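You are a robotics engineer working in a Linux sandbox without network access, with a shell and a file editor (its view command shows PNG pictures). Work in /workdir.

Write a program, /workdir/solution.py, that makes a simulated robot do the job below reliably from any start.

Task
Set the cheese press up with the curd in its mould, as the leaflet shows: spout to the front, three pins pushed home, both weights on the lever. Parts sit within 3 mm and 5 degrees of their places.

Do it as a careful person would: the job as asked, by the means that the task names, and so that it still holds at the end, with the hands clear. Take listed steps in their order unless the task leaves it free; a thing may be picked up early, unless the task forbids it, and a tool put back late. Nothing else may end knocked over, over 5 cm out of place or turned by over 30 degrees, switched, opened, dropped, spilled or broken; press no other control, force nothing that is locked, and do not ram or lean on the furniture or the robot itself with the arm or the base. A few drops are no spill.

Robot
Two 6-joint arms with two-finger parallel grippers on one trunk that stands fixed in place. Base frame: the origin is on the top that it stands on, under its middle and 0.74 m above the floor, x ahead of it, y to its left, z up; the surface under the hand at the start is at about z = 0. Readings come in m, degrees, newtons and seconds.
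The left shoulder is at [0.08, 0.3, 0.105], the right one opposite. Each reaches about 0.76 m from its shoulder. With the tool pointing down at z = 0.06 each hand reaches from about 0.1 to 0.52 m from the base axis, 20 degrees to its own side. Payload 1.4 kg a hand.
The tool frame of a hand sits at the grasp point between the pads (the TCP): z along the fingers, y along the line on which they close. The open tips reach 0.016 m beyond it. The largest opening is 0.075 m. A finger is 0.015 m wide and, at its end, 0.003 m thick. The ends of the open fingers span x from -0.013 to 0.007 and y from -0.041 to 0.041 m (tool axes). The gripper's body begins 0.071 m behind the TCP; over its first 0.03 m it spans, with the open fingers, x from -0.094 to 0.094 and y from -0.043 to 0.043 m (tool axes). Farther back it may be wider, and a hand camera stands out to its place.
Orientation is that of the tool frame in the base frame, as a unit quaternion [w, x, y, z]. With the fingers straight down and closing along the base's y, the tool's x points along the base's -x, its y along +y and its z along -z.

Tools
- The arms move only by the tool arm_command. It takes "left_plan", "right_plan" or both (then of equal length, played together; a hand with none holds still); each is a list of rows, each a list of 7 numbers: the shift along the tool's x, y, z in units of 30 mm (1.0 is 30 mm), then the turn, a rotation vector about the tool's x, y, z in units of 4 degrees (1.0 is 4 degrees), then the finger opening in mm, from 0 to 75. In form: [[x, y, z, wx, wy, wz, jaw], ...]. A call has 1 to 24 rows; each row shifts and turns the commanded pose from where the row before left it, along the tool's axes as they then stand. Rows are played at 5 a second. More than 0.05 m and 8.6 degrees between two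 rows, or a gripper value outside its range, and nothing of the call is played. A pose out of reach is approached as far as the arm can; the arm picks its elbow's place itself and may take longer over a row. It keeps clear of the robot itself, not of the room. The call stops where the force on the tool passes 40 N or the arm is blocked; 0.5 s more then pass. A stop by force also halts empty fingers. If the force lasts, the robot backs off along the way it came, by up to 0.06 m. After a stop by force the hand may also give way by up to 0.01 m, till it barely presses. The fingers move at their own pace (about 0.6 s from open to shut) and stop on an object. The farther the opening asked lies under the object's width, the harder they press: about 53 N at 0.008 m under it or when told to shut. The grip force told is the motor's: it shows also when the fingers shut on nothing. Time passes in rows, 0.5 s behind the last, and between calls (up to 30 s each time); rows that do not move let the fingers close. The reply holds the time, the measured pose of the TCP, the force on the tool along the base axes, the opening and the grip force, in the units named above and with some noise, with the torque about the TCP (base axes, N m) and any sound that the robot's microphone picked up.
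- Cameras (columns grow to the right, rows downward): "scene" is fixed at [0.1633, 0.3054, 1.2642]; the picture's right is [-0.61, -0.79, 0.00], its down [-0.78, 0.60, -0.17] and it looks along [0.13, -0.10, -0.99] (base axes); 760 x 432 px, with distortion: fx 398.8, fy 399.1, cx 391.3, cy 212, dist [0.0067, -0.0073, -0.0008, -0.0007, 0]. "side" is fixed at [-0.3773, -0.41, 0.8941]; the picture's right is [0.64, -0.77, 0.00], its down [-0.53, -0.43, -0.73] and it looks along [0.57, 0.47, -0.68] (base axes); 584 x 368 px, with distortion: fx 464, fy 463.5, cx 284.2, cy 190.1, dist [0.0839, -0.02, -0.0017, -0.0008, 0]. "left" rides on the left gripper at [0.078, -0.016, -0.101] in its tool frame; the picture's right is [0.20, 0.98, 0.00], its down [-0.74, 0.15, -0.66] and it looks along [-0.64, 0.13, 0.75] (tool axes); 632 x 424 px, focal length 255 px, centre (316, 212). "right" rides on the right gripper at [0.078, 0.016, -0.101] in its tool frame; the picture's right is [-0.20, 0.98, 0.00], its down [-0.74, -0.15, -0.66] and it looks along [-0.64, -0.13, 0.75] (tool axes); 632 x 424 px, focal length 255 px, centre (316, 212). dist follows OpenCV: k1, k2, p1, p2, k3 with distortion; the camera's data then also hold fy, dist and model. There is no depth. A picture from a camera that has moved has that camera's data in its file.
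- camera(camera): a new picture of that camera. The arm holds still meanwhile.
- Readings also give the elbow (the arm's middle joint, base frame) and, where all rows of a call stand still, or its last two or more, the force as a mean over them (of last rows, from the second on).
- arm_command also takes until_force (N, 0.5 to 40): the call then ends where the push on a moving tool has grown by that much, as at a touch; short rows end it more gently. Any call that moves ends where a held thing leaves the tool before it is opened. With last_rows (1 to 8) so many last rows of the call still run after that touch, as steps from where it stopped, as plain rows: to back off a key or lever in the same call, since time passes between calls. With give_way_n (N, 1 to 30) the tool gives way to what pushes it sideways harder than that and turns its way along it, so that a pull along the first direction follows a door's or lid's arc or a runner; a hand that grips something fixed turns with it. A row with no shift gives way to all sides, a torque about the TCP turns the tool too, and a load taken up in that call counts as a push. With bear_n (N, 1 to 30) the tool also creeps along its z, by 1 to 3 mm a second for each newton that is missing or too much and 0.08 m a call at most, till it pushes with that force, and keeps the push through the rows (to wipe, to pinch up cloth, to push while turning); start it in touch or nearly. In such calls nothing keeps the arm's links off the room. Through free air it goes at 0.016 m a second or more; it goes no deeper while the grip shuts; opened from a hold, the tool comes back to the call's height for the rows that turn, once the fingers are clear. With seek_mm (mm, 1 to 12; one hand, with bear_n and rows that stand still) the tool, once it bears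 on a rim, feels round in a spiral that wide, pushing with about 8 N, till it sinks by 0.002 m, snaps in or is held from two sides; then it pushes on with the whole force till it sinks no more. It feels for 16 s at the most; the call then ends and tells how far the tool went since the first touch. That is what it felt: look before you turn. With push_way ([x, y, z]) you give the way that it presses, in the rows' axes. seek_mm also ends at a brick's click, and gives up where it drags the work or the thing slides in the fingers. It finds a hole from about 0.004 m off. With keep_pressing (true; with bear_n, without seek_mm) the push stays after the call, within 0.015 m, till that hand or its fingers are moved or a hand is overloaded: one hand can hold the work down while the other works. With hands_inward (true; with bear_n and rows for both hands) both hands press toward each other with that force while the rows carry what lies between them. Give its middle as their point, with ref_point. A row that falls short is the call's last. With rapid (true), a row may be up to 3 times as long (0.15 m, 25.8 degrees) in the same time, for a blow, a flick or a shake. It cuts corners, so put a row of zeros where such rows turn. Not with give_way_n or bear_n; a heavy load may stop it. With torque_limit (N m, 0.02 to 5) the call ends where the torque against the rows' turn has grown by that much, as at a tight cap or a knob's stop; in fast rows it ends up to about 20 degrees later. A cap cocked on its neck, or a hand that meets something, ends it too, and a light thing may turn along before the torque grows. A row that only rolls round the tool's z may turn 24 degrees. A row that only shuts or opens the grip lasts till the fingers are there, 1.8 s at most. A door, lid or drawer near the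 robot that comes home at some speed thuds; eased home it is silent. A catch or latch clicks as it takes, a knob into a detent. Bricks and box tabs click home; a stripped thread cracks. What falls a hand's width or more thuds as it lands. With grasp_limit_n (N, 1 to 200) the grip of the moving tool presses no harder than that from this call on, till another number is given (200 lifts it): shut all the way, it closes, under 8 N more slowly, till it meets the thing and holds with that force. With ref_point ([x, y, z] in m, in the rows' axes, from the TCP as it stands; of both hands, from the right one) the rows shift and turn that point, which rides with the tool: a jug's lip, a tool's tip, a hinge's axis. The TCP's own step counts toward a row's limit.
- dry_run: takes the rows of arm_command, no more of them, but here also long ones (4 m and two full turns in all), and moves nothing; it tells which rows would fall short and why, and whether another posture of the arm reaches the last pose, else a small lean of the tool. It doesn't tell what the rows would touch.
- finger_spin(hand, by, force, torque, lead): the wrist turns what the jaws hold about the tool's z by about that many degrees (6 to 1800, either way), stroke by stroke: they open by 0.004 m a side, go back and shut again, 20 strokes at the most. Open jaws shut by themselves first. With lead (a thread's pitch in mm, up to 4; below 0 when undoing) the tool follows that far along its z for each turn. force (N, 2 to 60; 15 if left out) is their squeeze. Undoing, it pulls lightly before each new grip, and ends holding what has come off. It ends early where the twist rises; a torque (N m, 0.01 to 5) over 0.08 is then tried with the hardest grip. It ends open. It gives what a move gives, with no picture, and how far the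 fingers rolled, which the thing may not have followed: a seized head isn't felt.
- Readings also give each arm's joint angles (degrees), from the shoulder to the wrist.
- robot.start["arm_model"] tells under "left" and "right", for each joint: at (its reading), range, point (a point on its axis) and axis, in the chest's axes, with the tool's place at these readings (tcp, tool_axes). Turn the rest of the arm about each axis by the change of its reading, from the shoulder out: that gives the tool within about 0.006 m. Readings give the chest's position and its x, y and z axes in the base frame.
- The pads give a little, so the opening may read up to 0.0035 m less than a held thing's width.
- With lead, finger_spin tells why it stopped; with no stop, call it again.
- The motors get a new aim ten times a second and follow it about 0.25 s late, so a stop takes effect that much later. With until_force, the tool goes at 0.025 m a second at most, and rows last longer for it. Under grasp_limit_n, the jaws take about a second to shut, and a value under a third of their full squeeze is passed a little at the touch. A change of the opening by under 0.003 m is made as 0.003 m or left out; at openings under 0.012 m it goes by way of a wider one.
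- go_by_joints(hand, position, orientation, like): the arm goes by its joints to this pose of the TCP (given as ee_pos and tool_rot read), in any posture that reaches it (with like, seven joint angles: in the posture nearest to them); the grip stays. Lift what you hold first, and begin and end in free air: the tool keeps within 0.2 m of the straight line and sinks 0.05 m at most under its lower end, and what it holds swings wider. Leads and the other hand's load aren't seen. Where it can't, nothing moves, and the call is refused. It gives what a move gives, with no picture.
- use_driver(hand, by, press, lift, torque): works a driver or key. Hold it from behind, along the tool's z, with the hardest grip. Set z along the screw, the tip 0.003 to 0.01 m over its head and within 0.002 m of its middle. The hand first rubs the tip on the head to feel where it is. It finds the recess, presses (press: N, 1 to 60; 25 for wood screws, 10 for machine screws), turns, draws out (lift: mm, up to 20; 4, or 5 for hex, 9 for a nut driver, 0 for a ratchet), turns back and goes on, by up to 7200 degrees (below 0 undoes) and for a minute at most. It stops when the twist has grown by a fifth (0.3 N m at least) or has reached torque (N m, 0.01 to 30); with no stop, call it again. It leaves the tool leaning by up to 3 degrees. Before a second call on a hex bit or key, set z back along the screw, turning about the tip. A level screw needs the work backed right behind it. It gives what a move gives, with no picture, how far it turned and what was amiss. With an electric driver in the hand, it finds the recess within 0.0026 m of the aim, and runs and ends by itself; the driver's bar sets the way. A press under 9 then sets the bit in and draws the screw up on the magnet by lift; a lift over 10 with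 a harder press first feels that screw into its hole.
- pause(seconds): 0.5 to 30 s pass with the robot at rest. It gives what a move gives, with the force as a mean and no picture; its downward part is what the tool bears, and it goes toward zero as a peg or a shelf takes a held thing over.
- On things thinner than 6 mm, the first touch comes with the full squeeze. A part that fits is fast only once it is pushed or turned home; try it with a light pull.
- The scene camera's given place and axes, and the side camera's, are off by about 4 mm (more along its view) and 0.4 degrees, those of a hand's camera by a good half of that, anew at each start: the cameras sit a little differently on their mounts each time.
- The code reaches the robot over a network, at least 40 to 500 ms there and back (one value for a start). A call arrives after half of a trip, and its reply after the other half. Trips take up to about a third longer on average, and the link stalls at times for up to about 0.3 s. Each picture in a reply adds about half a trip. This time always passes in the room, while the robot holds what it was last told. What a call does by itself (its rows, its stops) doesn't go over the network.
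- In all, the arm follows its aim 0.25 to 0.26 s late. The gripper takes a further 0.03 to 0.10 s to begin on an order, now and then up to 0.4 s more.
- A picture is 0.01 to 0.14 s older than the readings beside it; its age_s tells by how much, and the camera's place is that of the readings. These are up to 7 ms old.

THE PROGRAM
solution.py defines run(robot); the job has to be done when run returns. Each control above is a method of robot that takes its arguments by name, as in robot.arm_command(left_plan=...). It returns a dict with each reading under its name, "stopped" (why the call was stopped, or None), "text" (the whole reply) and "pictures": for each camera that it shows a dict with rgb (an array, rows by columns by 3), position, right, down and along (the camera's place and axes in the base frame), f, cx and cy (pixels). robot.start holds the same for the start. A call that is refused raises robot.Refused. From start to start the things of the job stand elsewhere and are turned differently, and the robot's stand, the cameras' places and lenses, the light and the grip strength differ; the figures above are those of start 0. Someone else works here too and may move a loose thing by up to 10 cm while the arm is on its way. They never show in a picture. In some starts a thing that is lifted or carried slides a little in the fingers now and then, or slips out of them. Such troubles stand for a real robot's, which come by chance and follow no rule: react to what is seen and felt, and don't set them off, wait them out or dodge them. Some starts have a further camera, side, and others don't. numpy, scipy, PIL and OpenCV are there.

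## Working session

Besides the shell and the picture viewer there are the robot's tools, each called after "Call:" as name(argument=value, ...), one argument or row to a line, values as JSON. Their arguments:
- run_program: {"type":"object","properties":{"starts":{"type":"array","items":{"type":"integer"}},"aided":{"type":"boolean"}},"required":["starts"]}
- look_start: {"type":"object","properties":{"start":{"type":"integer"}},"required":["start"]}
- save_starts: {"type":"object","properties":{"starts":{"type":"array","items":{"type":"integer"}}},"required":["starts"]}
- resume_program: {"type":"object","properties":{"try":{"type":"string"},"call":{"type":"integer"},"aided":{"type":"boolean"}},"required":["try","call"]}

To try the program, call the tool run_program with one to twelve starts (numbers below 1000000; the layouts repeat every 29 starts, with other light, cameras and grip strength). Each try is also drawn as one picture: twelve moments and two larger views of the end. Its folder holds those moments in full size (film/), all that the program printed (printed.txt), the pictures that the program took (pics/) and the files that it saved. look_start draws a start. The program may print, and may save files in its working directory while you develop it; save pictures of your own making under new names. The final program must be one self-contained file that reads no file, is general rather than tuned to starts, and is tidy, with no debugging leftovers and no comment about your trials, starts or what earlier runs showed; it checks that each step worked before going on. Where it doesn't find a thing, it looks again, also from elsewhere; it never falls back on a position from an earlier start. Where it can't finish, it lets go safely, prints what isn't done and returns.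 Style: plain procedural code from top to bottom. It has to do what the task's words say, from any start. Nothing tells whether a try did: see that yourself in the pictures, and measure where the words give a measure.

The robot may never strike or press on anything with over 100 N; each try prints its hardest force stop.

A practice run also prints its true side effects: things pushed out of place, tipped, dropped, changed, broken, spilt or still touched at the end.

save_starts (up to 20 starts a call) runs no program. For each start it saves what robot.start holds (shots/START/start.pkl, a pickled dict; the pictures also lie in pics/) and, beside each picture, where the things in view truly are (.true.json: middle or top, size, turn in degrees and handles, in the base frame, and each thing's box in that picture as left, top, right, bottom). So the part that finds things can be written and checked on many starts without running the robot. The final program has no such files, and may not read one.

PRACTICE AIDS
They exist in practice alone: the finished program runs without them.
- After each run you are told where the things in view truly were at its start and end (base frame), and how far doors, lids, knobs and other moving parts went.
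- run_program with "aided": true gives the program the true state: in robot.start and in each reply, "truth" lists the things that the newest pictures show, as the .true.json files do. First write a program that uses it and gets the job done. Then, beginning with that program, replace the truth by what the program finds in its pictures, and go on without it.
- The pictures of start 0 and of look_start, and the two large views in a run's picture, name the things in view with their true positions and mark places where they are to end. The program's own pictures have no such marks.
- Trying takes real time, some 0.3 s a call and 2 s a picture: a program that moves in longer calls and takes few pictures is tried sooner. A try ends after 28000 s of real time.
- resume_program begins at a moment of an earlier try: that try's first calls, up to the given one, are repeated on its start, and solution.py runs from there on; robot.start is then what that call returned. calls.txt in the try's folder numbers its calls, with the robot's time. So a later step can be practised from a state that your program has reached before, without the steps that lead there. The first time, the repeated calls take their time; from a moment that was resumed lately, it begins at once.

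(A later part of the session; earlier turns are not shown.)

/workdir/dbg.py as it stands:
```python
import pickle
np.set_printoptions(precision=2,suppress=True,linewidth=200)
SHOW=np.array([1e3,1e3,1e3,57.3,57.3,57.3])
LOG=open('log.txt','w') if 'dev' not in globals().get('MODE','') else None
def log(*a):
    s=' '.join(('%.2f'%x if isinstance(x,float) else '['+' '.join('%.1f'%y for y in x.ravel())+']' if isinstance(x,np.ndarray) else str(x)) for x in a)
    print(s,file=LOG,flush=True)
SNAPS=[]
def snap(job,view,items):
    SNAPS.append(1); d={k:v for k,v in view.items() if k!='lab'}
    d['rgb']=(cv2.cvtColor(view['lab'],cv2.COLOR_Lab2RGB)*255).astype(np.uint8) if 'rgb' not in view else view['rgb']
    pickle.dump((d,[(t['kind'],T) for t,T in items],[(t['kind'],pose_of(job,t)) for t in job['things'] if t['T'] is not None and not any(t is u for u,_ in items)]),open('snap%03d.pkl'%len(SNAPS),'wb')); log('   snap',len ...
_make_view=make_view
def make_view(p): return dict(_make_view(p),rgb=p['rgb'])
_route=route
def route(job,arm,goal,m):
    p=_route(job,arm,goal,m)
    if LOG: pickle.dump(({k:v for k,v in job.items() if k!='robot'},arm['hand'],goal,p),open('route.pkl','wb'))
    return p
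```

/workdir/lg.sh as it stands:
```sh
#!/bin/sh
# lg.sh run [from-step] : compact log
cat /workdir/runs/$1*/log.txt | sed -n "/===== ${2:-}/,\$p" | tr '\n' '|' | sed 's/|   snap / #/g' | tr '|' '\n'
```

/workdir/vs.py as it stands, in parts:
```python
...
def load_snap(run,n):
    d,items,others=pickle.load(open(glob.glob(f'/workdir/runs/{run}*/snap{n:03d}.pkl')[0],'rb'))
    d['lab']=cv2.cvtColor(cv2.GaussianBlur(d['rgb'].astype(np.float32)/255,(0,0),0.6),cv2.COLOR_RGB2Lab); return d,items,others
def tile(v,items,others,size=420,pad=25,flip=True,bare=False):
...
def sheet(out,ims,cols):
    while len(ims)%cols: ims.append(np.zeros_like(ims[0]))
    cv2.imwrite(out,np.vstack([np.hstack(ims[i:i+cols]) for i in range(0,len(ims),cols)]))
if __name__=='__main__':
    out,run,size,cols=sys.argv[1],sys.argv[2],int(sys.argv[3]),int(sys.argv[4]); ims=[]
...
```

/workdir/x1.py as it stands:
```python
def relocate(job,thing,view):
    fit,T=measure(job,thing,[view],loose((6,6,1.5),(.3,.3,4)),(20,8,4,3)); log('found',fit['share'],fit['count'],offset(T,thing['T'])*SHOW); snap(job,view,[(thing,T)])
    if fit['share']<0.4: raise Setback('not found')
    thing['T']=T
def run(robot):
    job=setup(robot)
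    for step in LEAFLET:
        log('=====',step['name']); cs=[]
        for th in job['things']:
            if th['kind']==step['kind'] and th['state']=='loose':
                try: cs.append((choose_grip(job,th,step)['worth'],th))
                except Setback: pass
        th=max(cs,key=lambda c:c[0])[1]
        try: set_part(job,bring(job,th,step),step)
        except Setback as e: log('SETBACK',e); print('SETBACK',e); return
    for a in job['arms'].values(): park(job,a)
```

```bash
cd /workdir; ./lg.sh 016 curd | grep -v '^travel'
```

```text
===== curd
grip curd left 1.00 False 20.00 [-3.3 1.9 53.3]
found 0.96 99 [1.9 -0.4 -1.8 0.1 -0.1 0.0] #15
near 0.65 134 [-0.7 0.7 1.5 0.1 -0.2 -0.0]
shut 51.50 3.80 [0.4 -0.4 -1.0 -0.4 -0.1 0.1]
in hand 0.88 86 51.50 [-2.2 0.7 2.4 -0.6 -1.7 0.2] #16
sight left 0.93 223 3.53 [0.2 0.4 -0.4 -0.0 -0.2 0.3]
in hand 0.91 88 51.50 [0.2 -0.2 -0.1 0.1 0.2 0.1] #17
onto 0.88 113 [0.2 0.9 0.8 -0.0 -0.0 -0.0] #18
sight left 0.92 232 3.41 [-0.6 -0.5 -0.2 0.0 -0.0 0.1]
in hand 0.91 89 51.50 [0.1 0.1 0.1 -0.2 -0.2 0.1] #19
onto 0.88 115 [0.0 -0.2 -0.1 -0.0 -0.0 -0.0] #20
line up 80.54 1.41 [-0.0 1.4 -0.0 -0.1 -0.5 -0.0]
sight left 0.92 227 3.40 [-0.7 -0.5 0.2 0.0 -0.1 0.1]
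in hand 0.91 89 51.50 [0.0 0.2 0.1 0.0 -0.2 0.0] #21
onto 0.80 107 [-0.1 -0.1 0.1 -0.0 0.0 -0.0] #22
line up 79.43 1.12 [-0.8 0.8 -0.0 -0.2 -0.3 0.1]
sight left 0.93 228 3.39 [-0.6 -0.4 -0.2 0.0 -0.1 0.1]
in hand 0.90 87 51.50 [-0.0 0.1 -0.1 0.0 -0.0 0.1] #23
onto 0.80 105 [-0.1 0.2 0.3 -0.0 -0.0 -0.0] #24
line up 81.06 1.31 [-1.0 0.8 -0.0 -0.1 -0.1 0.1]
sight left 0.94 232 3.39 [-0.3 -0.6 -0.2 0.0 -0.0 0.0]
in hand 0.90 87 51.50 [-0.0 0.1 -0.0 0.0 0.2 0.1] #25
onto 0.85 112 [-0.1 0.1 -0.0 -0.0 -0.0 -0.0] #26
line up 80.80 0.11 [-0.0 -0.1 0.0 0.0 0.1 -0.0]
feed 73.00 73.14 1.07 [0.6 -0.9 0.0 0.1 0.2 -0.0] [1.8 -0.3 0.0] None
feed 63.59 65.09 3.52 [2.5 -2.1 -0.0 -0.3 -0.2 -0.1] [1.9 -0.8 2.1] None
feed 54.05 56.81 8.51 [5.6 -5.0 -0.1 -0.9 -1.0 -0.1] [1.0 -0.6 0.2] None
short
sight left 0.89 248 3.38 [0.1 0.4 0.1 -0.0 0.0 0.1]
seated curd 0.72 23 [-1.1 0.9 -2.1 -0.3 -1.5 -0.0] #27
===== follower
grip follower left 1.00 False 30.00 [2.7 -4.8 33.5]
found 0.86 107 [1.3 1.2 -0.3 -0.2 -0.1 -0.0] #28
near 0.81 202 [-0.1 0.0 0.3 -0.2 -0.2 0.0]
shut 26.70 49.60 [-0.6 0.3 -2.5 -0.0 -0.4 -0.0]
in hand 0.77 87 26.70 [-0.7 0.5 0.4 0.0 -0.0 -0.1] #29
sight left 0.89 212 3.42 [0.4 0.4 -0.2 -0.0 0.1 0.0]
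in hand 0.75 89 26.70 [0.3 -0.2 -0.3 0.1 0.0 -0.0] #30
onto 0.86 104 [-0.8 0.8 -0.7 -0.0 -0.0 -0.0] #31
sight left 0.88 203 3.38 [0.0 0.1 -0.5 -0.0 0.1 0.0]
in hand 0.74 86 26.70 [-0.0 -0.1 -0.2 0.0 0.1 0.0] #32
onto 0.84 104 [-0.2 0.1 0.0 -0.0 -0.0 -0.0] #33
line up 24.29 0.74 [0.3 -0.5 -0.0 -0.4 0.0 0.1]
sight left 0.93 218 3.38 [-0.6 -0.7 -0.1 0.1 0.0 -0.1]
in hand 0.75 86 26.70 [-0.1 0.2 -0.1 -0.1 0.0 -0.0] #34
onto 0.84 108 [-0.5 0.1 0.4 0.0 0.0 -0.0] #35
line up 22.88 1.04 [0.7 0.6 -0.0 0.1 -0.2 0.2]
sight left 0.86 206 3.38 [-0.4 -0.3 0.0 -0.1 -0.1 -0.1]
in hand 0.75 86 26.70 [-0.0 0.1 0.1 -0.0 0.0 -0.0] #36
onto 0.84 108 [-0.1 -0.0 0.2 0.0 0.0 0.0] #37
line up 23.12 0.39 [-0.3 0.3 -0.0 -0.0 -0.3 0.1]
feed 15.00 16.03 0.99 [0.9 0.3 -0.0 0.1 -0.1 0.2] [-0.4 -1.2 -0.2] None
feed 8.26 9.32 0.95 [0.9 0.1 -0.0 0.1 -0.1 0.2] [-0.1 -0.7 0.1] None
feed 0.50 1.71 0.62 [0.5 -0.3 -0.0 -0.0 -0.1 0.0] [0.3 0.0 0.6] None
sight left 0.90 223 3.38 [0.1 0.3 -0.3 0.0 0.0 0.0]
seated follower 0.84 51 [0.5 0.3 -0.9 -2.4 -2.6 0.0] #38
===== beam
grip beam right 0.76 False 40.00 [-0.0 -7.1 20.8]
found 0.96 110 [-1.2 0.8 0.6 0.3 0.0 0.2] #39
near 0.82 197 [0.1 -0.7 0.3 -0.0 -0.1 0.1]
shut 45.90 49.80 [0.1 0.1 -0.7 -0.0 0.2 0.0]
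in hand 0.83 105 45.90 [-1.2 -0.0 -0.5 0.1 0.1 0.4] #40
sight right 0.00 0 3.68 [0.0 0.0 0.0 0.0 0.0 0.0]
in hand 0.84 108 45.90 [-0.2 0.1 0.1 0.1 -0.1 -0.1] #41
sight right 0.00 0 3.67 [0.0 0.0 0.0 0.0 0.0 0.0]
in hand 0.87 111 45.90 [-0.0 0.0 0.1 0.1 -0.0 -0.1] #42
line up 87.18 1.36 [1.0 -0.8 0.0 -0.1 0.1 -0.1]
sight right 0.00 0 3.66 [0.0 0.0 0.0 0.0 0.0 0.0]
in hand 0.85 109 45.90 [0.0 -0.0 -0.0 0.0 -0.0 -0.0] #43
line up 85.84 1.81 [-0.2 -1.7 -0.0 0.2 -0.1 0.1]
sight right 0.00 0 3.67 [0.0 0.0 0.0 0.0 0.0 0.0]
in hand 0.88 114 45.90 [0.0 -0.0 -0.0 -0.0 0.0 0.0] #44
line up 87.28 2.65 [0.4 -2.5 0.0 -0.1 0.2 0.2]
sight right 0.00 0 3.67 [0.0 0.0 0.0 0.0 0.0 0.0]
in hand 0.87 111 45.90 [-0.0 -0.0 -0.0 -0.0 -0.0 0.0] #45
line up 87.83 1.24 [0.7 -0.7 0.0 -0.0 -0.0 -0.1]
sight right 0.00 0 3.66 [0.0 0.0 0.0 0.0 0.0 0.0]
in hand 0.88 112 45.90 [0.0 0.0 0.0 -0.0 0.0 -0.0] #46
line up 87.26 1.83 [1.1 -1.1 0.0 -0.1 -0.0 -0.1]
feed 80.00 80.44 0.70 [0.2 0.5 -0.0 0.1 0.1 0.1] [1.2 1.3 0.2] None
feed 69.33 69.64 0.84 [0.3 0.4 -0.0 0.1 0.1 0.2] [1.5 1.8 -0.1] None
feed 58.22 58.64 0.63 [-0.0 0.3 -0.0 0.1 0.1 0.2] [2.3 1.7 -0.8] None
feed 47.11 47.35 1.03 [-0.1 0.6 -0.0 0.1 0.0 0.3] [2.9 2.6 1.4] None
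feed 36.00 36.00 1.27 [-0.1 1.1 0.0 -0.0 0.1 0.2] [2.2 1.5 -1.0] None
sight right 0.82 31 3.53 [-0.1 0.0 0.3 0.0 -0.0 -0.0]
in hand 0.83 103 45.90 [0.0 -0.0 -0.1 0.0 -0.0 -0.1] #47
line up 34.98 0.45 [-0.0 -0.4 -0.0 0.0 0.0 -0.1]
feed 28.00 28.76 1.03 [-0.5 0.4 -0.0 0.1 -0.2 -0.2] [1.8 1.3 -0.3] None
feed 18.67 19.75 1.02 [-0.6 0.3 0.0 -0.0 -0.1 -0.2] [1.1 1.5 -0.7] None
feed 8.59 9.38 0.41 [-0.1 0.1 -0.0 0.0 0.1 -0.2] [1.5 1.2 -1.0] None
feed -1.50 0.87 0.57 [-0.0 0.4 -0.0 0.3 -0.1 -0.1] [-1.5 -0.3 -0.1] None
sight right 0.89 78 3.54 [0.0 -0.3 -0.0 0.0 0.1 -0.1]
seated beam 0.96 93 [0.2 0.3 -0.4 0.2 0.1 -0.1] #48
===== left pin
grip pin right 0.66 False 45.00 [-32.8 0.0 10.8]
found 0.91 50 [0.2 -0.3 0.6 0.0 -0.0 0.2] #49
near 0.63 59 [0.1 0.0 -0.0 0.0 -0.0 -0.0]
shut 15.20 49.90 [0.7 0.8 -0.5 0.1 0.3 0.1]
in hand 0.64 16 15.20 [-1.5 -0.5 -0.9 0.2 0.2 -0.2] #50
sight right 0.97 311 3.76 [0.1 0.3 0.2 0.2 0.0 -0.0]
in hand 0.58 15 15.20 [-0.0 0.3 -0.0 -0.2 -0.7 0.1] #51
sight right 0.96 298 3.53 [1.2 -0.7 0.2 0.1 0.0 -0.2]
in hand 0.80 16 15.20 [-0.7 -0.5 1.9 -0.2 7.0 -1.0] #52
line up 52.46 8.77 [1.5 0.4 0.2 -0.6 7.4 1.0]
sight right 0.97 276 3.52 [0.7 0.2 -0.2 0.0 0.1 -0.1]
in hand 0.91 20 15.20 [-0.3 -0.1 0.5 -0.1 1.8 0.2] #53
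line up 52.51 2.45 [0.3 0.2 -0.1 0.5 1.9 0.2]
sight right 0.90 250 3.51 [0.3 0.3 0.2 0.1 -0.0 -0.1]
in hand 0.86 19 15.20 [-0.4 0.0 0.2 -0.0 0.4 0.2] #54
line up 52.40 0.78 [0.0 -0.3 -0.3 0.1 0.3 -0.1]
sight right 0.93 258 3.50 [0.2 -0.0 -0.1 0.1 0.1 -0.1]
in hand 0.85 17 15.20 [-0.3 -0.2 0.6 0.2 -0.7 -0.0] #55
line up 52.51 1.01 [-0.1 -0.2 0.0 -0.2 -0.7 -0.1]
sight right 0.94 264 3.48 [1.0 -0.6 0.6 0.1 -0.0 -0.1]
in hand 0.86 19 15.20 [-0.1 0.0 0.1 -0.1 0.4 0.0] #56
line up 53.01 2.35 [0.1 -0.1 -1.7 0.0 0.5 -0.1]
feed 45.50 45.00 2.17 [0.1 -1.0 -1.4 -0.2 0.5 0.1] [-0.1 2.1 1.3] None
feed 43.00 44.72 2.51 [0.1 -0.9 -1.4 -0.2 0.9 0.3] [-1.0 -1.6 -2.0] None
sight right 0.94 242 3.47 [1.9 -1.3 0.5 0.1 -0.1 -0.4]
in hand 0.90 18 15.20 [-0.0 0.1 0.2 -0.2 0.0 0.1] #57
line up 43.76 2.36 [0.0 0.1 -2.2 0.3 0.1 0.2]
sight right 0.92 238 3.47 [1.6 -0.6 -0.2 0.1 0.0 -0.3]
in hand 0.90 19 15.20 [-0.0 -0.0 0.1 -0.1 -0.0 -0.0] #58
line up 43.48 1.52 [0.0 0.7 -1.2 0.2 0.1 0.1]
sight right 0.93 237 3.46 [2.1 -0.9 0.0 0.0 -0.1 -0.4]
in hand 0.81 17 15.20 [-0.1 0.0 0.1 -0.0 0.0 0.0] #59
line up 43.13 1.50 [0.1 0.7 -0.9 -0.2 0.3 0.1]
sight right 0.93 240 3.45 [1.9 -1.0 0.1 0.0 -0.1 -0.4]
in hand 0.89 17 15.20 [0.0 0.0 0.4 -0.1 0.6 -0.1] #60
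line up 42.76 2.44 [0.1 0.4 -1.6 0.1 0.5 0.4]
sight right 0.90 225 3.45 [1.6 -0.9 0.5 0.1 -0.1 -0.3]
in hand 0.89 16 15.20 [-0.2 0.0 0.3 -0.0 0.1 -0.0] #61
line up 42.49 1.20 [0.0 0.4 -0.6 0.0 0.2 0.3]
feed 35.00 40.82 1.71 [0.2 -1.6 0.7 -0.6 1.1 0.7] [-12.4 -2.4 0.7] None #62
feed 43.00 42.58 0.74 [0.1 0.4 0.3 0.1 0.5 0.2] [-5.3 1.0 1.2] None
sight right 0.90 229 3.44 [1.3 -0.8 0.2 0.0 -0.0 -0.3]
in hand 0.89 16 15.20 [-0.1 0.1 0.1 -0.1 0.5 -0.0] #63
line up 42.57 2.01 [0.1 1.0 -1.0 0.2 0.5 0.1]
sight right 0.93 235 3.44 [1.4 -0.7 0.2 0.1 -0.0 -0.4]
in hand 0.94 17 15.20 [-0.1 -0.1 0.1 0.1 -0.3 0.0] #64
line up 42.39 0.69 [-0.1 0.6 -0.5 -0.0 -0.6 -0.0]
sight right 0.92 232 3.43 [1.7 -0.9 0.2 0.0 -0.0 -0.3]
in hand 0.84 16 15.20 [-0.1 -0.0 0.2 0.0 -0.1 0.0] #65
line up 42.05 0.64 [0.0 0.1 0.6 -0.1 0.1 0.1]
sight right 0.88 226 3.43 [1.3 -0.5 -0.2 0.1 0.1 -0.3]
in hand 0.94 17 15.20 [-0.1 -0.0 0.0 -0.0 -0.0 0.0] #66
line up 42.18 0.62 [-0.0 0.5 -0.2 0.5 -0.3 -0.3]
sight right 0.93 236 3.42 [1.5 -0.6 -0.2 0.0 0.0 -0.3]
in hand 0.84 16 15.20 [-0.1 -0.0 0.0 0.0 -0.3 -0.0] #67
line up 42.17 0.43 [-0.1 -0.1 -0.2 -0.1 -0.5 0.2]
feed 35.00 40.64 2.40 [0.1 -2.3 -0.2 -0.7 0.6 0.6] [-12.3 1.4 4.1] None #68
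feed 43.00 42.22 0.54 [-0.0 -0.2 -0.5 0.0 -0.0 0.2] [-5.8 3.9 1.7] None
sight right 0.95 245 3.41 [1.1 -0.2 0.3 0.1 0.0 -0.2]
in hand 0.90 18 14.90 [0.2 0.1 0.2 0.1 -0.5 0.0] #69
line up 42.49 0.69 [-0.0 -0.4 -0.6 -0.2 -0.2 0.0]
sight right 0.92 234 3.41 [1.3 -0.6 -0.2 0.1 0.0 -0.2]
in hand 0.95 19 14.90 [-0.1 0.1 0.1 0.0 -0.0 0.1] #70
line up 41.48 1.35 [-0.1 -0.9 0.5 0.1 -0.4 -0.0]
sight right 0.91 228 3.41 [-1.0 2.5 -0.7 0.2 0.2 0.2]
in hand 0.95 19 14.90 [-0.4 -0.2 0.1 0.3 0.2 0.2] #71
line up 40.39 2.76 [-0.1 -0.6 1.6 0.1 -0.6 -0.6]
sight right 0.91 234 3.41 [-1.1 1.4 -0.8 0.2 0.3 0.1]
in hand 0.94 17 14.90 [-0.2 -0.0 0.6 0.3 -0.2 0.1] #72
line up 41.18 1.87 [-0.1 -0.3 1.0 -0.2 -0.5 -0.4]
sight right 0.87 230 3.41 [-1.2 1.6 -1.3 0.2 0.4 0.2]
in hand 0.95 19 14.90 [-0.1 -0.2 -0.0 0.1 -0.1 0.0] #73
line up 41.95 0.88 [-0.0 -0.1 0.5 0.0 -0.3 -0.2]
feed 35.00 39.07 2.46 [0.1 -2.0 -0.5 -0.6 0.6 0.0] [-3.5 -0.1 5.4] None #74
feed 43.00 50.98 10.33 [0.5 1.8 -6.4 0.1 2.8 0.6] [-0.1 -0.8 -0.5] None
sight right 0.92 238 3.41 [0.7 -1.1 0.8 -0.1 -0.0 -0.1]
in hand 0.93 14 15.20 [0.4 0.1 1.0 -0.0 0.3 -0.0] #75
line up 42.16 3.12 [0.1 1.3 -2.3 0.2 0.4 0.1]
sight right 0.94 246 3.40 [-0.2 0.5 0.1 0.1 0.0 -0.0]
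in hand 0.94 17 15.20 [-0.3 -0.0 0.1 -0.0 0.3 0.1] #76
line up 42.13 1.07 [0.1 -0.3 -0.5 0.2 0.4 0.1]
sight right 0.91 236 3.39 [-0.9 1.2 0.3 0.1 0.1 0.1]
in hand 1.00 17 15.20 [-0.1 -0.1 0.1 0.1 -0.0 0.1] #77
line up 42.54 0.79 [-0.0 -0.4 -0.7 -0.1 -0.2 0.1]
sight right 0.93 243 3.39 [-0.2 0.2 0.1 0.1 0.1 -0.0]
in hand 0.94 17 15.20 [-0.1 0.1 0.2 -0.0 -0.1 0.0] #78
line up 42.41 2.44 [0.0 -0.1 -2.2 -0.1 0.1 -0.0]
sight right 0.94 246 3.39 [0.1 0.4 -0.2 0.1 0.1 -0.0]
in hand 1.00 17 15.20 [-0.2 -0.1 0.1 0.0 0.0 0.1] #79
line up 42.39 0.56 [0.0 0.1 -0.3 0.3 0.2 -0.1]
feed 35.00 35.91 1.51 [0.1 -0.5 1.5 0.1 0.3 -0.3] [-0.3 -2.9 -1.0] None
feed 26.56 30.30 1.62 [0.1 -1.6 0.4 0.1 0.6 0.3] [-5.0 -2.0 0.8] None
short
feed 19.20 29.25 2.93 [0.3 -3.0 0.5 -0.5 1.6 0.8] [-8.8 -1.9 3.7] None
feed 17.50 28.49 4.35 [0.4 -3.7 -0.6 -0.7 2.3 1.1] [-10.4 -2.9 3.5] None
feed 19.11 29.44 4.10 [0.4 -3.3 -0.6 -0.7 2.2 1.1] [-8.0 -2.6 4.1] None
feed 29.44 32.00 2.53 [0.2 -0.4 -1.3 0.3 0.9 0.4] [0.9 -2.5 -1.6] None
sight right 0.94 187 3.41 [0.7 -0.3 -0.3 0.0 0.0 -0.1]
seated left pin 0.00 0 [0.0 0.0 0.0 0.0 0.0 0.0] #80
===== right pin
grip pin right 0.67 False 35.00 [-31.3 0.0 11.6]
found 1.00 62 [0.6 -0.2 0.2 0.0 0.1 0.3] #81
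near 0.91 98 [-0.5 0.1 0.5 -0.0 0.1 -0.1]
shut 15.20 50.00 [0.1 -0.1 0.4 -0.2 0.1 0.1]
in hand 0.61 20 15.20 [-1.3 -0.4 -0.8 0.0 0.2 -0.4] #82
sight right 0.96 275 3.48 [1.4 -0.1 0.3 -0.0 -0.1 0.1]
in hand 0.68 23 15.20 [0.2 0.3 0.6 0.2 -0.5 0.8] #83
sight right 0.98 266 3.40 [-0.3 1.0 0.0 -0.0 0.0 0.4]
in hand 0.69 22 15.20 [-0.2 0.1 -0.2 0.1 0.2 0.2] #84
line up 52.66 0.69 [0.0 0.4 -0.5 0.1 0.1 -0.1]
sight right 0.98 273 3.40 [0.6 0.4 0.3 -0.1 -0.0 0.2]
in hand 0.68 21 15.20 [0.4 0.1 -0.7 -0.0 0.1 0.1] #85
line up 53.86 0.91 [0.0 0.4 -0.6 0.1 0.2 -0.1]
sight right 0.98 282 3.39 [1.5 -0.7 0.1 -0.0 -0.1 0.0]
in hand 0.70 23 15.20 [0.2 -0.0 0.0 -0.0 -0.0 -0.1] #86
line up 53.07 0.86 [-0.0 0.4 -0.8 0.2 -0.1 0.1]
sight right 0.95 271 3.39 [0.6 -0.2 -0.1 -0.1 0.0 0.2]
in hand 0.68 21 15.20 [-0.0 0.0 -0.1 -0.0 -0.1 -0.0] #87
line up 52.75 0.06 [0.0 -0.0 0.0 -0.1 0.0 0.0]
feed 45.50 47.97 1.96 [0.1 -1.9 0.3 -0.2 0.4 0.2] [-4.0 -0.7 1.5] None #88
feed 53.50 52.92 0.80 [0.0 0.7 -0.0 -0.1 0.1 0.1] [0.8 0.2 0.3] None
sight right 0.95 277 3.38 [1.0 -0.5 0.1 -0.0 -0.0 0.1]
in hand 0.69 22 15.20 [0.1 0.0 -0.0 0.0 0.1 -0.0] #89
line up 53.02 0.73 [0.0 -0.2 -0.5 0.4 0.2 0.2]
sight right 0.96 265 3.38 [0.4 -0.1 -0.1 0.0 0.0 0.2]
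in hand 0.71 22 15.20 [-0.1 0.0 -0.2 0.0 0.1 0.0] #90
line up 52.50 0.96 [-0.0 -0.7 -0.1 -0.0 -0.0 -0.2]
sight right 0.98 279 3.38 [0.7 -0.2 0.0 -0.0 -0.0 0.1]
in hand 0.73 24 15.20 [0.1 0.0 0.0 0.0 -0.1 -0.0] #91
line up 53.40 1.10 [-0.0 -0.3 -1.1 0.3 -0.1 0.2]
sight right 0.97 278 3.37 [0.5 -0.6 0.1 0.0 0.0 0.1]
in hand 0.69 22 15.20 [-0.0 0.0 0.0 0.0 0.0 -0.0] #92
line up 52.69 1.11 [0.0 -0.3 -0.9 -0.1 0.2 0.1]
sight right 0.99 264 3.37 [-0.2 0.6 -0.2 -0.0 0.0 0.3]
in hand 0.71 22 15.20 [0.0 -0.0 -0.2 0.0 -0.0 -0.1] #93
line up 52.79 1.24 [-0.1 -0.3 0.8 0.1 -0.3 -0.2]
feed 45.50 45.95 1.85 [-0.0 -1.4 0.5 0.1 -0.2 -0.3] [-0.7 -1.4 -1.3] None
feed 43.00 43.35 2.25 [-0.0 -1.5 1.2 0.1 -0.1 -0.3] [0.2 -0.3 -0.6] None
sight right 0.96 242 3.37 [0.5 0.1 -0.2 -0.0 -0.0 0.1]
in hand 0.75 21 15.20 [0.0 -0.0 0.0 0.0 -0.0 -0.0] #94
line up 42.28 0.25 [-0.0 0.3 0.0 -0.4 -0.1 -0.0]
feed 35.00 38.76 1.13 [0.1 -0.9 0.2 -0.5 0.7 0.1] [-7.3 -2.7 4.6] None #95
feed 43.00 41.37 1.51 [-0.0 1.5 -0.4 -0.3 -0.2 -0.1] [1.7 0.6 1.7] None
sight right 0.98 247 3.37 [-0.3 0.3 -0.3 -0.0 0.0 0.2]
in hand 0.70 21 15.20 [-0.0 0.0 0.1 0.1 -0.5 0.2] #96
line up 43.39 0.99 [-0.1 0.2 -1.0 0.2 -0.4 -0.1]
sight right 0.97 252 3.37 [0.7 -0.3 -0.1 -0.1 0.0 0.0]
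in hand 0.73 22 15.20 [-0.1 -0.0 0.3 0.0 -0.5 -0.3] #97
line up 42.96 0.45 [-0.0 -0.1 -0.4 -0.2 -0.2 0.4]
feed 35.00 38.68 1.34 [0.0 -1.2 0.3 -0.8 0.1 0.5] [-5.1 -0.7 3.0] None #98
feed 43.00 42.20 1.17 [-0.1 0.5 -0.1 -0.6 -0.6 0.5] [2.2 0.9 1.1] None
sight right 0.94 241 3.36 [-0.1 0.2 -0.1 -0.0 0.0 0.2]
in hand 0.76 22 15.20 [-0.3 -0.0 0.4 0.1 -0.5 -0.1] #99
line up 42.44 0.63 [-0.1 0.4 -0.5 0.2 -0.4 0.0]
sight right 0.97 252 3.36 [1.1 -0.6 -0.2 0.0 0.1 -0.0]
in hand 0.79 22 15.20 [0.1 -0.1 0.1 0.0 0.0 -0.1] #100
line up 41.58 0.41 [0.0 0.1 -0.3 0.0 0.1 -0.1]
sight right 0.96 245 3.36 [-0.1 0.4 -0.3 0.0 0.0 0.2]
in hand 0.69 20 15.20 [-0.1 0.0 0.0 0.0 -0.1 0.0] #101
line up 42.70 0.32 [0.0 -0.1 -0.1 0.0 0.1 -0.1]
feed 35.00 38.04 1.15 [0.1 -1.0 0.4 -0.2 0.6 0.2] [-2.8 -0.8 5.3] None #102
feed 43.00 42.59 0.60 [-0.0 0.3 -0.3 -0.2 -0.2 0.3] [0.9 1.1 3.4] None
sight right 0.95 241 3.36 [-0.0 0.4 -0.0 0.0 0.1 0.2]
in hand 0.73 22 15.20 [0.0 0.0 -0.1 0.1 -0.3 0.1] #103
line up 42.77 0.53 [-0.0 0.3 -0.4 0.2 -0.2 -0.3]
sight right 0.97 257 3.36 [0.8 -0.7 -0.4 -0.0 0.0 0.0]
in hand 0.74 23 15.20 [0.2 -0.0 -0.1 -0.1 -0.5 -0.3] #104
line up 42.76 0.70 [-0.1 -0.2 -0.7 0.1 -0.5 0.3]
sight right 0.98 250 3.36 [0.2 0.0 0.1 -0.0 0.1 0.0]
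in hand 0.69 20 15.20 [0.0 0.1 -0.1 -0.1 -0.1 0.1] #105
line up 41.97 0.64 [-0.0 0.5 0.2 0.7 -0.1 -0.2]
sight right 0.98 245 3.36 [-0.6 0.4 -0.2 -0.0 0.1 0.2]
in hand 0.69 20 15.20 [-0.0 -0.1 -0.0 -0.0 0.1 -0.1] #106
line up 42.50 1.06 [-0.0 1.0 -0.0 0.2 -0.1 -0.3]
sight right 0.97 244 3.35 [0.2 -0.2 -0.3 0.0 0.2 0.0]
in hand 0.76 22 15.20 [-0.0 0.1 -0.0 -0.1 -0.1 0.1] #107
line up 42.00 0.66 [-0.1 0.5 -0.3 0.4 -0.3 -0.1]
feed 35.00 37.03 0.62 [-0.0 -0.7 -0.1 0.3 -0.1 0.2] [-2.6 -1.6 3.1] None
feed 27.39 30.27 0.90 [0.1 -0.7 -0.4 0.1 0.3 0.1] [-2.7 -0.9 4.0] None
short
feed 19.18 23.22 0.85 [0.1 -0.8 0.1 0.2 0.7 0.2] [-1.7 -0.1 2.4] None
feed 13.48 17.87 1.33 [0.2 -1.0 -0.1 0.2 0.8 0.1] [-2.0 -0.7 3.3] None
feed 8.91 13.64 1.30 [0.1 -1.0 -0.3 0.1 0.7 0.2] [-3.4 -1.9 3.3] None
feed 13.64 15.26 1.02 [0.1 0.4 -0.2 0.3 0.3 0.3] [0.7 1.3 4.6] None
sight right 0.94 159 3.37 [-0.1 0.3 -0.0 -0.0 -0.0 0.1]
seated right pin 0.50 15 [0.6 -0.2 0.9 0.2 0.5 -0.6] #108
===== plunger
grip plunger left 1.00 False 30.00 [-3.9 3.9 73.4]
found 0.91 104 [0.2 -1.1 -1.5 -0.1 0.0 -0.1] #109
near 0.72 168 [-0.2 -0.4 0.1 -0.3 -0.1 -0.0]
shut 38.40 50.00 [0.6 0.1 0.8 0.2 0.1 -0.2]
in hand 0.80 90 38.40 [0.7 0.1 -1.5 0.3 1.1 -0.2] #110
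sight left 0.79 87 3.49 [0.3 0.6 -0.0 0.1 -0.1 0.3]
in hand 0.85 93 38.40 [0.8 -0.1 -0.6 0.1 0.7 -0.1] #111
sight left 0.75 76 3.39 [0.1 0.0 -0.1 -0.1 0.0 -0.0]
in hand 0.85 93 38.40 [0.3 -0.1 -0.5 0.1 0.1 -0.0] #112
line up 52.20 0.61 [-0.5 0.2 -0.0 -0.1 0.1 0.2]
sight left 0.77 79 3.39 [0.1 -0.3 -0.6 -0.0 0.0 -0.1]
in hand 0.82 90 38.40 [-0.1 -0.0 -0.1 -0.0 0.0 0.0] #113
line up 52.57 0.66 [0.1 0.5 -0.0 0.0 -0.3 -0.1]
sight left 0.74 78 3.39 [-0.4 -0.2 0.2 -0.0 0.1 0.0]
in hand 0.83 92 38.40 [0.2 -0.1 -0.2 -0.1 0.1 0.1] #114
line up 50.68 1.64 [-1.3 1.0 -0.0 0.2 -0.3 0.2]
sight left 0.76 76 3.38 [0.3 0.0 -0.2 0.1 -0.1 0.2]
in hand 0.81 90 38.40 [-0.1 -0.0 0.1 -0.0 -0.1 0.0] #115
line up 52.00 0.39 [-0.4 -0.1 -0.0 -0.1 -0.3 0.2]
feed 44.00 45.81 0.57 [-0.5 -0.3 -0.0 -0.2 -0.4 0.1] [0.8 -1.3 6.5] None
feed 33.98 43.94 8.12 [3.4 -3.8 -0.2 -1.9 -1.9 0.1] [-1.6 1.5 11.9] None
short
sight left 0.78 106 3.40 [-0.2 0.2 0.3 0.1 -0.1 0.2]
seated plunger 0.12 9 [-1.2 -0.7 -0.7 0.2 -2.1 0.0] #116
===== lever
grip lever right 0.71 False 30.00 [-0.0 -5.5 20.5]
found 0.96 91 [-2.1 6.2 1.0 0.1 -0.0 0.4] #117
near 0.83 170 [-0.0 0.4 -0.2 0.2 -0.1 -0.1]
shut 13.30 49.50 [-0.1 -0.1 -0.1 0.1 0.1 -0.2]
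in hand 0.82 67 13.30 [-0.2 -0.1 0.3 -0.4 -0.0 -0.3] #118
sight right 0.77 47 3.56 [-1.1 0.3 0.1 -0.1 0.1 0.1]
in hand 0.76 62 13.30 [-0.1 -0.1 0.0 0.2 0.0 -0.1] #119
sight right 0.91 49 3.51 [-0.1 0.4 0.3 -0.1 0.0 -0.1]
in hand 0.76 60 13.30 [-0.1 -0.1 -0.1 -0.1 -0.1 0.2] #120
line up 37.41 0.75 [0.3 0.0 -0.6 -0.0 0.4 -0.0]
sight right 0.95 52 3.48 [-0.3 0.4 0.2 -0.0 0.1 -0.0]
in hand 0.82 64 13.30 [-0.2 -0.1 -0.4 -0.2 -0.6 0.1] #121
line up 37.18 2.96 [0.3 -0.3 1.0 0.8 0.3 -0.0]
sight right 0.92 47 3.47 [-0.0 0.0 -0.0 -0.1 -0.0 -0.0]
in hand 0.81 64 13.30 [-0.0 -0.0 -0.1 -0.1 -0.3 0.0] #122
line up 36.93 0.86 [0.4 -0.1 0.3 0.3 -0.0 0.2]
sight right 0.94 49 3.47 [0.3 -0.3 0.0 -0.0 -0.0 -0.0]
in hand 0.83 67 13.30 [0.0 0.1 0.0 -0.1 -0.0 -0.0] #123
line up 37.87 1.45 [0.4 0.0 -1.3 -0.1 0.1 0.1]
sight right 0.88 50 3.46 [-0.4 0.3 0.2 -0.1 0.1 -0.0]
in hand 0.83 67 13.30 [0.0 -0.0 0.0 0.0 0.0 -0.0] #124
line up 37.24 0.64 [0.1 0.0 -0.2 -0.1 0.0 -0.2]
feed 29.00 28.09 1.11 [-0.7 -0.0 0.7 0.1 -0.2 0.0] [-1.7 -1.7 -2.4] None
feed 18.22 25.75 4.93 [-1.8 0.6 -0.2 -1.7 0.3 -0.7] [-0.5 -4.2 -0.5] None
short
sight right 0.96 79 3.51 [0.9 -0.4 0.7 -0.0 0.0 -0.0]
seated lever 0.46 37 [-4.0 0.6 0.3 0.5 -1.9 0.6] #125
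===== lever pin
grip pin left 0.56 False 45.00 [-32.8 0.0 10.8]
found 1.00 53 [1.3 0.8 -0.2 0.0 0.0 0.5] #126
near 0.80 70 [0.8 -0.2 -0.5 -0.0 0.0 -0.0]
shut 14.90 49.70 [0.2 -0.1 0.5 -0.1 0.2 0.2]
in hand 0.62 20 14.90 [0.2 0.6 0.3 -0.4 -0.1 -0.0] #127
sight left 0.90 148 3.51 [0.9 0.5 0.3 0.0 0.0 0.2]
in hand 0.57 17 14.90 [-0.0 -0.0 0.3 -0.2 0.0 -0.1] #128
sight left 0.90 142 3.44 [0.2 0.1 0.2 -0.0 0.1 0.1]
in hand 0.68 21 14.90 [0.0 -0.2 0.0 0.3 -0.0 0.2] #129
line up 52.47 0.94 [-0.0 0.1 0.9 -0.0 -0.1 -0.1]
sight left 0.88 130 3.43 [-0.1 -0.8 0.2 -0.1 0.1 -0.0]
in hand 0.63 19 14.90 [-0.2 0.1 0.1 -0.1 -0.1 0.0] #130
line up 52.38 1.67 [-0.1 0.4 1.3 -0.2 -0.3 -0.1]
sight left 0.90 147 3.43 [0.5 0.5 0.3 -0.0 0.0 0.2]
in hand 0.63 26 14.90 [2.1 0.3 -2.4 -2.8 -13.1 -3.5] #131
line up 54.59 17.13 [-1.5 0.8 1.2 -0.6 -13.1 4.5]
sight left 0.90 211 3.41 [0.6 -0.2 0.3 0.1 0.0 0.1]
in hand 0.49 21 14.90 [0.3 -0.1 -0.2 0.0 -0.6 -0.2] #132
line up 52.91 1.40 [-0.1 -0.1 0.7 -0.3 -0.6 0.2]
sight left 0.92 226 3.40 [0.5 0.2 0.1 0.0 0.1 0.1]
in hand 0.70 23 14.90 [0.6 -0.6 -0.9 3.0 -0.4 3.9] #133
line up 53.85 6.80 [0.1 -1.0 0.8 -0.7 -0.1 -5.1]
feed 45.50 48.17 6.39 [0.2 -0.3 -0.8 -0.4 0.4 -5.3] [-2.8 0.3 -1.8] None #134
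feed 53.50 53.15 8.01 [0.1 -1.9 0.1 -0.5 -0.1 -5.4] [1.8 -0.6 1.3] None
sight left 0.93 200 3.40 [0.1 -0.3 0.2 -0.1 0.1 -0.1]
in hand 0.60 18 14.90 [-0.0 0.0 -0.1 0.2 1.2 0.3] #135
line up 52.93 1.31 [0.2 1.0 0.6 0.1 1.2 0.1]
sight left 0.92 181 3.40 [0.3 -0.2 -0.1 0.0 0.0 -0.0]
in hand 0.51 27 14.90 [2.4 0.2 -2.9 -1.7 -15.2 -2.9] #136
line up 54.85 20.09 [-1.2 0.9 3.2 -0.2 -15.5 3.4]
sight left 0.91 287 3.41 [0.5 0.0 -0.4 -0.0 0.0 0.1]
in hand 0.52 27 14.90 [3.5 0.2 -3.8 -3.4 -14.0 -5.0] #137
line up 56.38 19.24 [-0.2 1.5 4.2 0.9 -13.7 5.9]
SETBACK out of the left arm's reach
```

```bash
cd /workdir; export OMP_NUM_THREADS=1
cat > t6.py <<'EOF'
exec(open('vs.py').read().split("if __name__")[0])
ims=[]
for n in (49,52,79,80,83,108,116,128):
    v,it,ot=load_snap('016',n); im=tile(v,it,ot,350,45); cv2.putText(im,str(n),(4,18),0,0.6,(0,255,255),2); ims.append(im)
sheet('v/a.png',ims,4)
EOF
python3 t6.py
```

```text
(no output)
```

View /workdir/v/a.png

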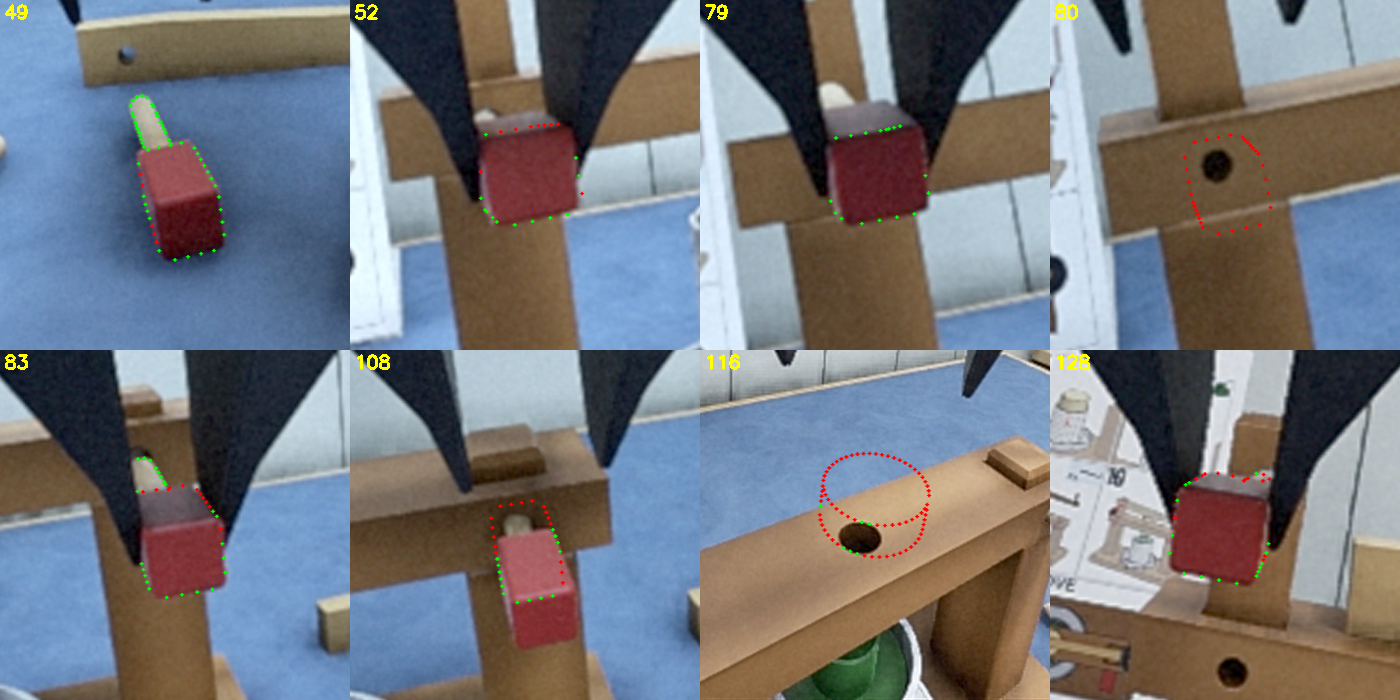

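```bash
cd /workdir && ls && wc -l s/*.py dbg.py x0.py x1.py && cat mk.sh
```

```text
ba.pkl
ba.py
c1.py
c2.py
dbg.py
dev.py
e1.py
e2.py
ed.py
fit.py
g1.py
g2.py
g3.py
g4.py
g5.py
g6.py
g7.py
g8.py
kin.py
lg.sh
mk.sh
models.py
mont.py
old
p1.py
p2.py
p3.py
params.json
pics
runs
s
shots
show.py
solution.py
src
start0
t1.py
t2.py
t3.py
t4.py
t5.py
t6.py
t7.py
up.py
v
vs.py
x0.py
x1.py
   95 s/a_geom.py
  114 s/b_shape.py
  127 s/c_parts.py
  166 s/d_vision.py
  112 s/e_arm.py
  172 s/f_plan.py
  200 s/g_move.py
  152 s/i_grips.py
  160 s/j_hands.py
   96 s/k_seat.py
   19 dbg.py
   25 x0.py
   16 x1.py
 1454 total
#!/bin/sh
cd /workdir; cat s/*.py dbg.py "$@" > solution.py; python3 -c "import ast;ast.parse(open('solution.py').read())"
```

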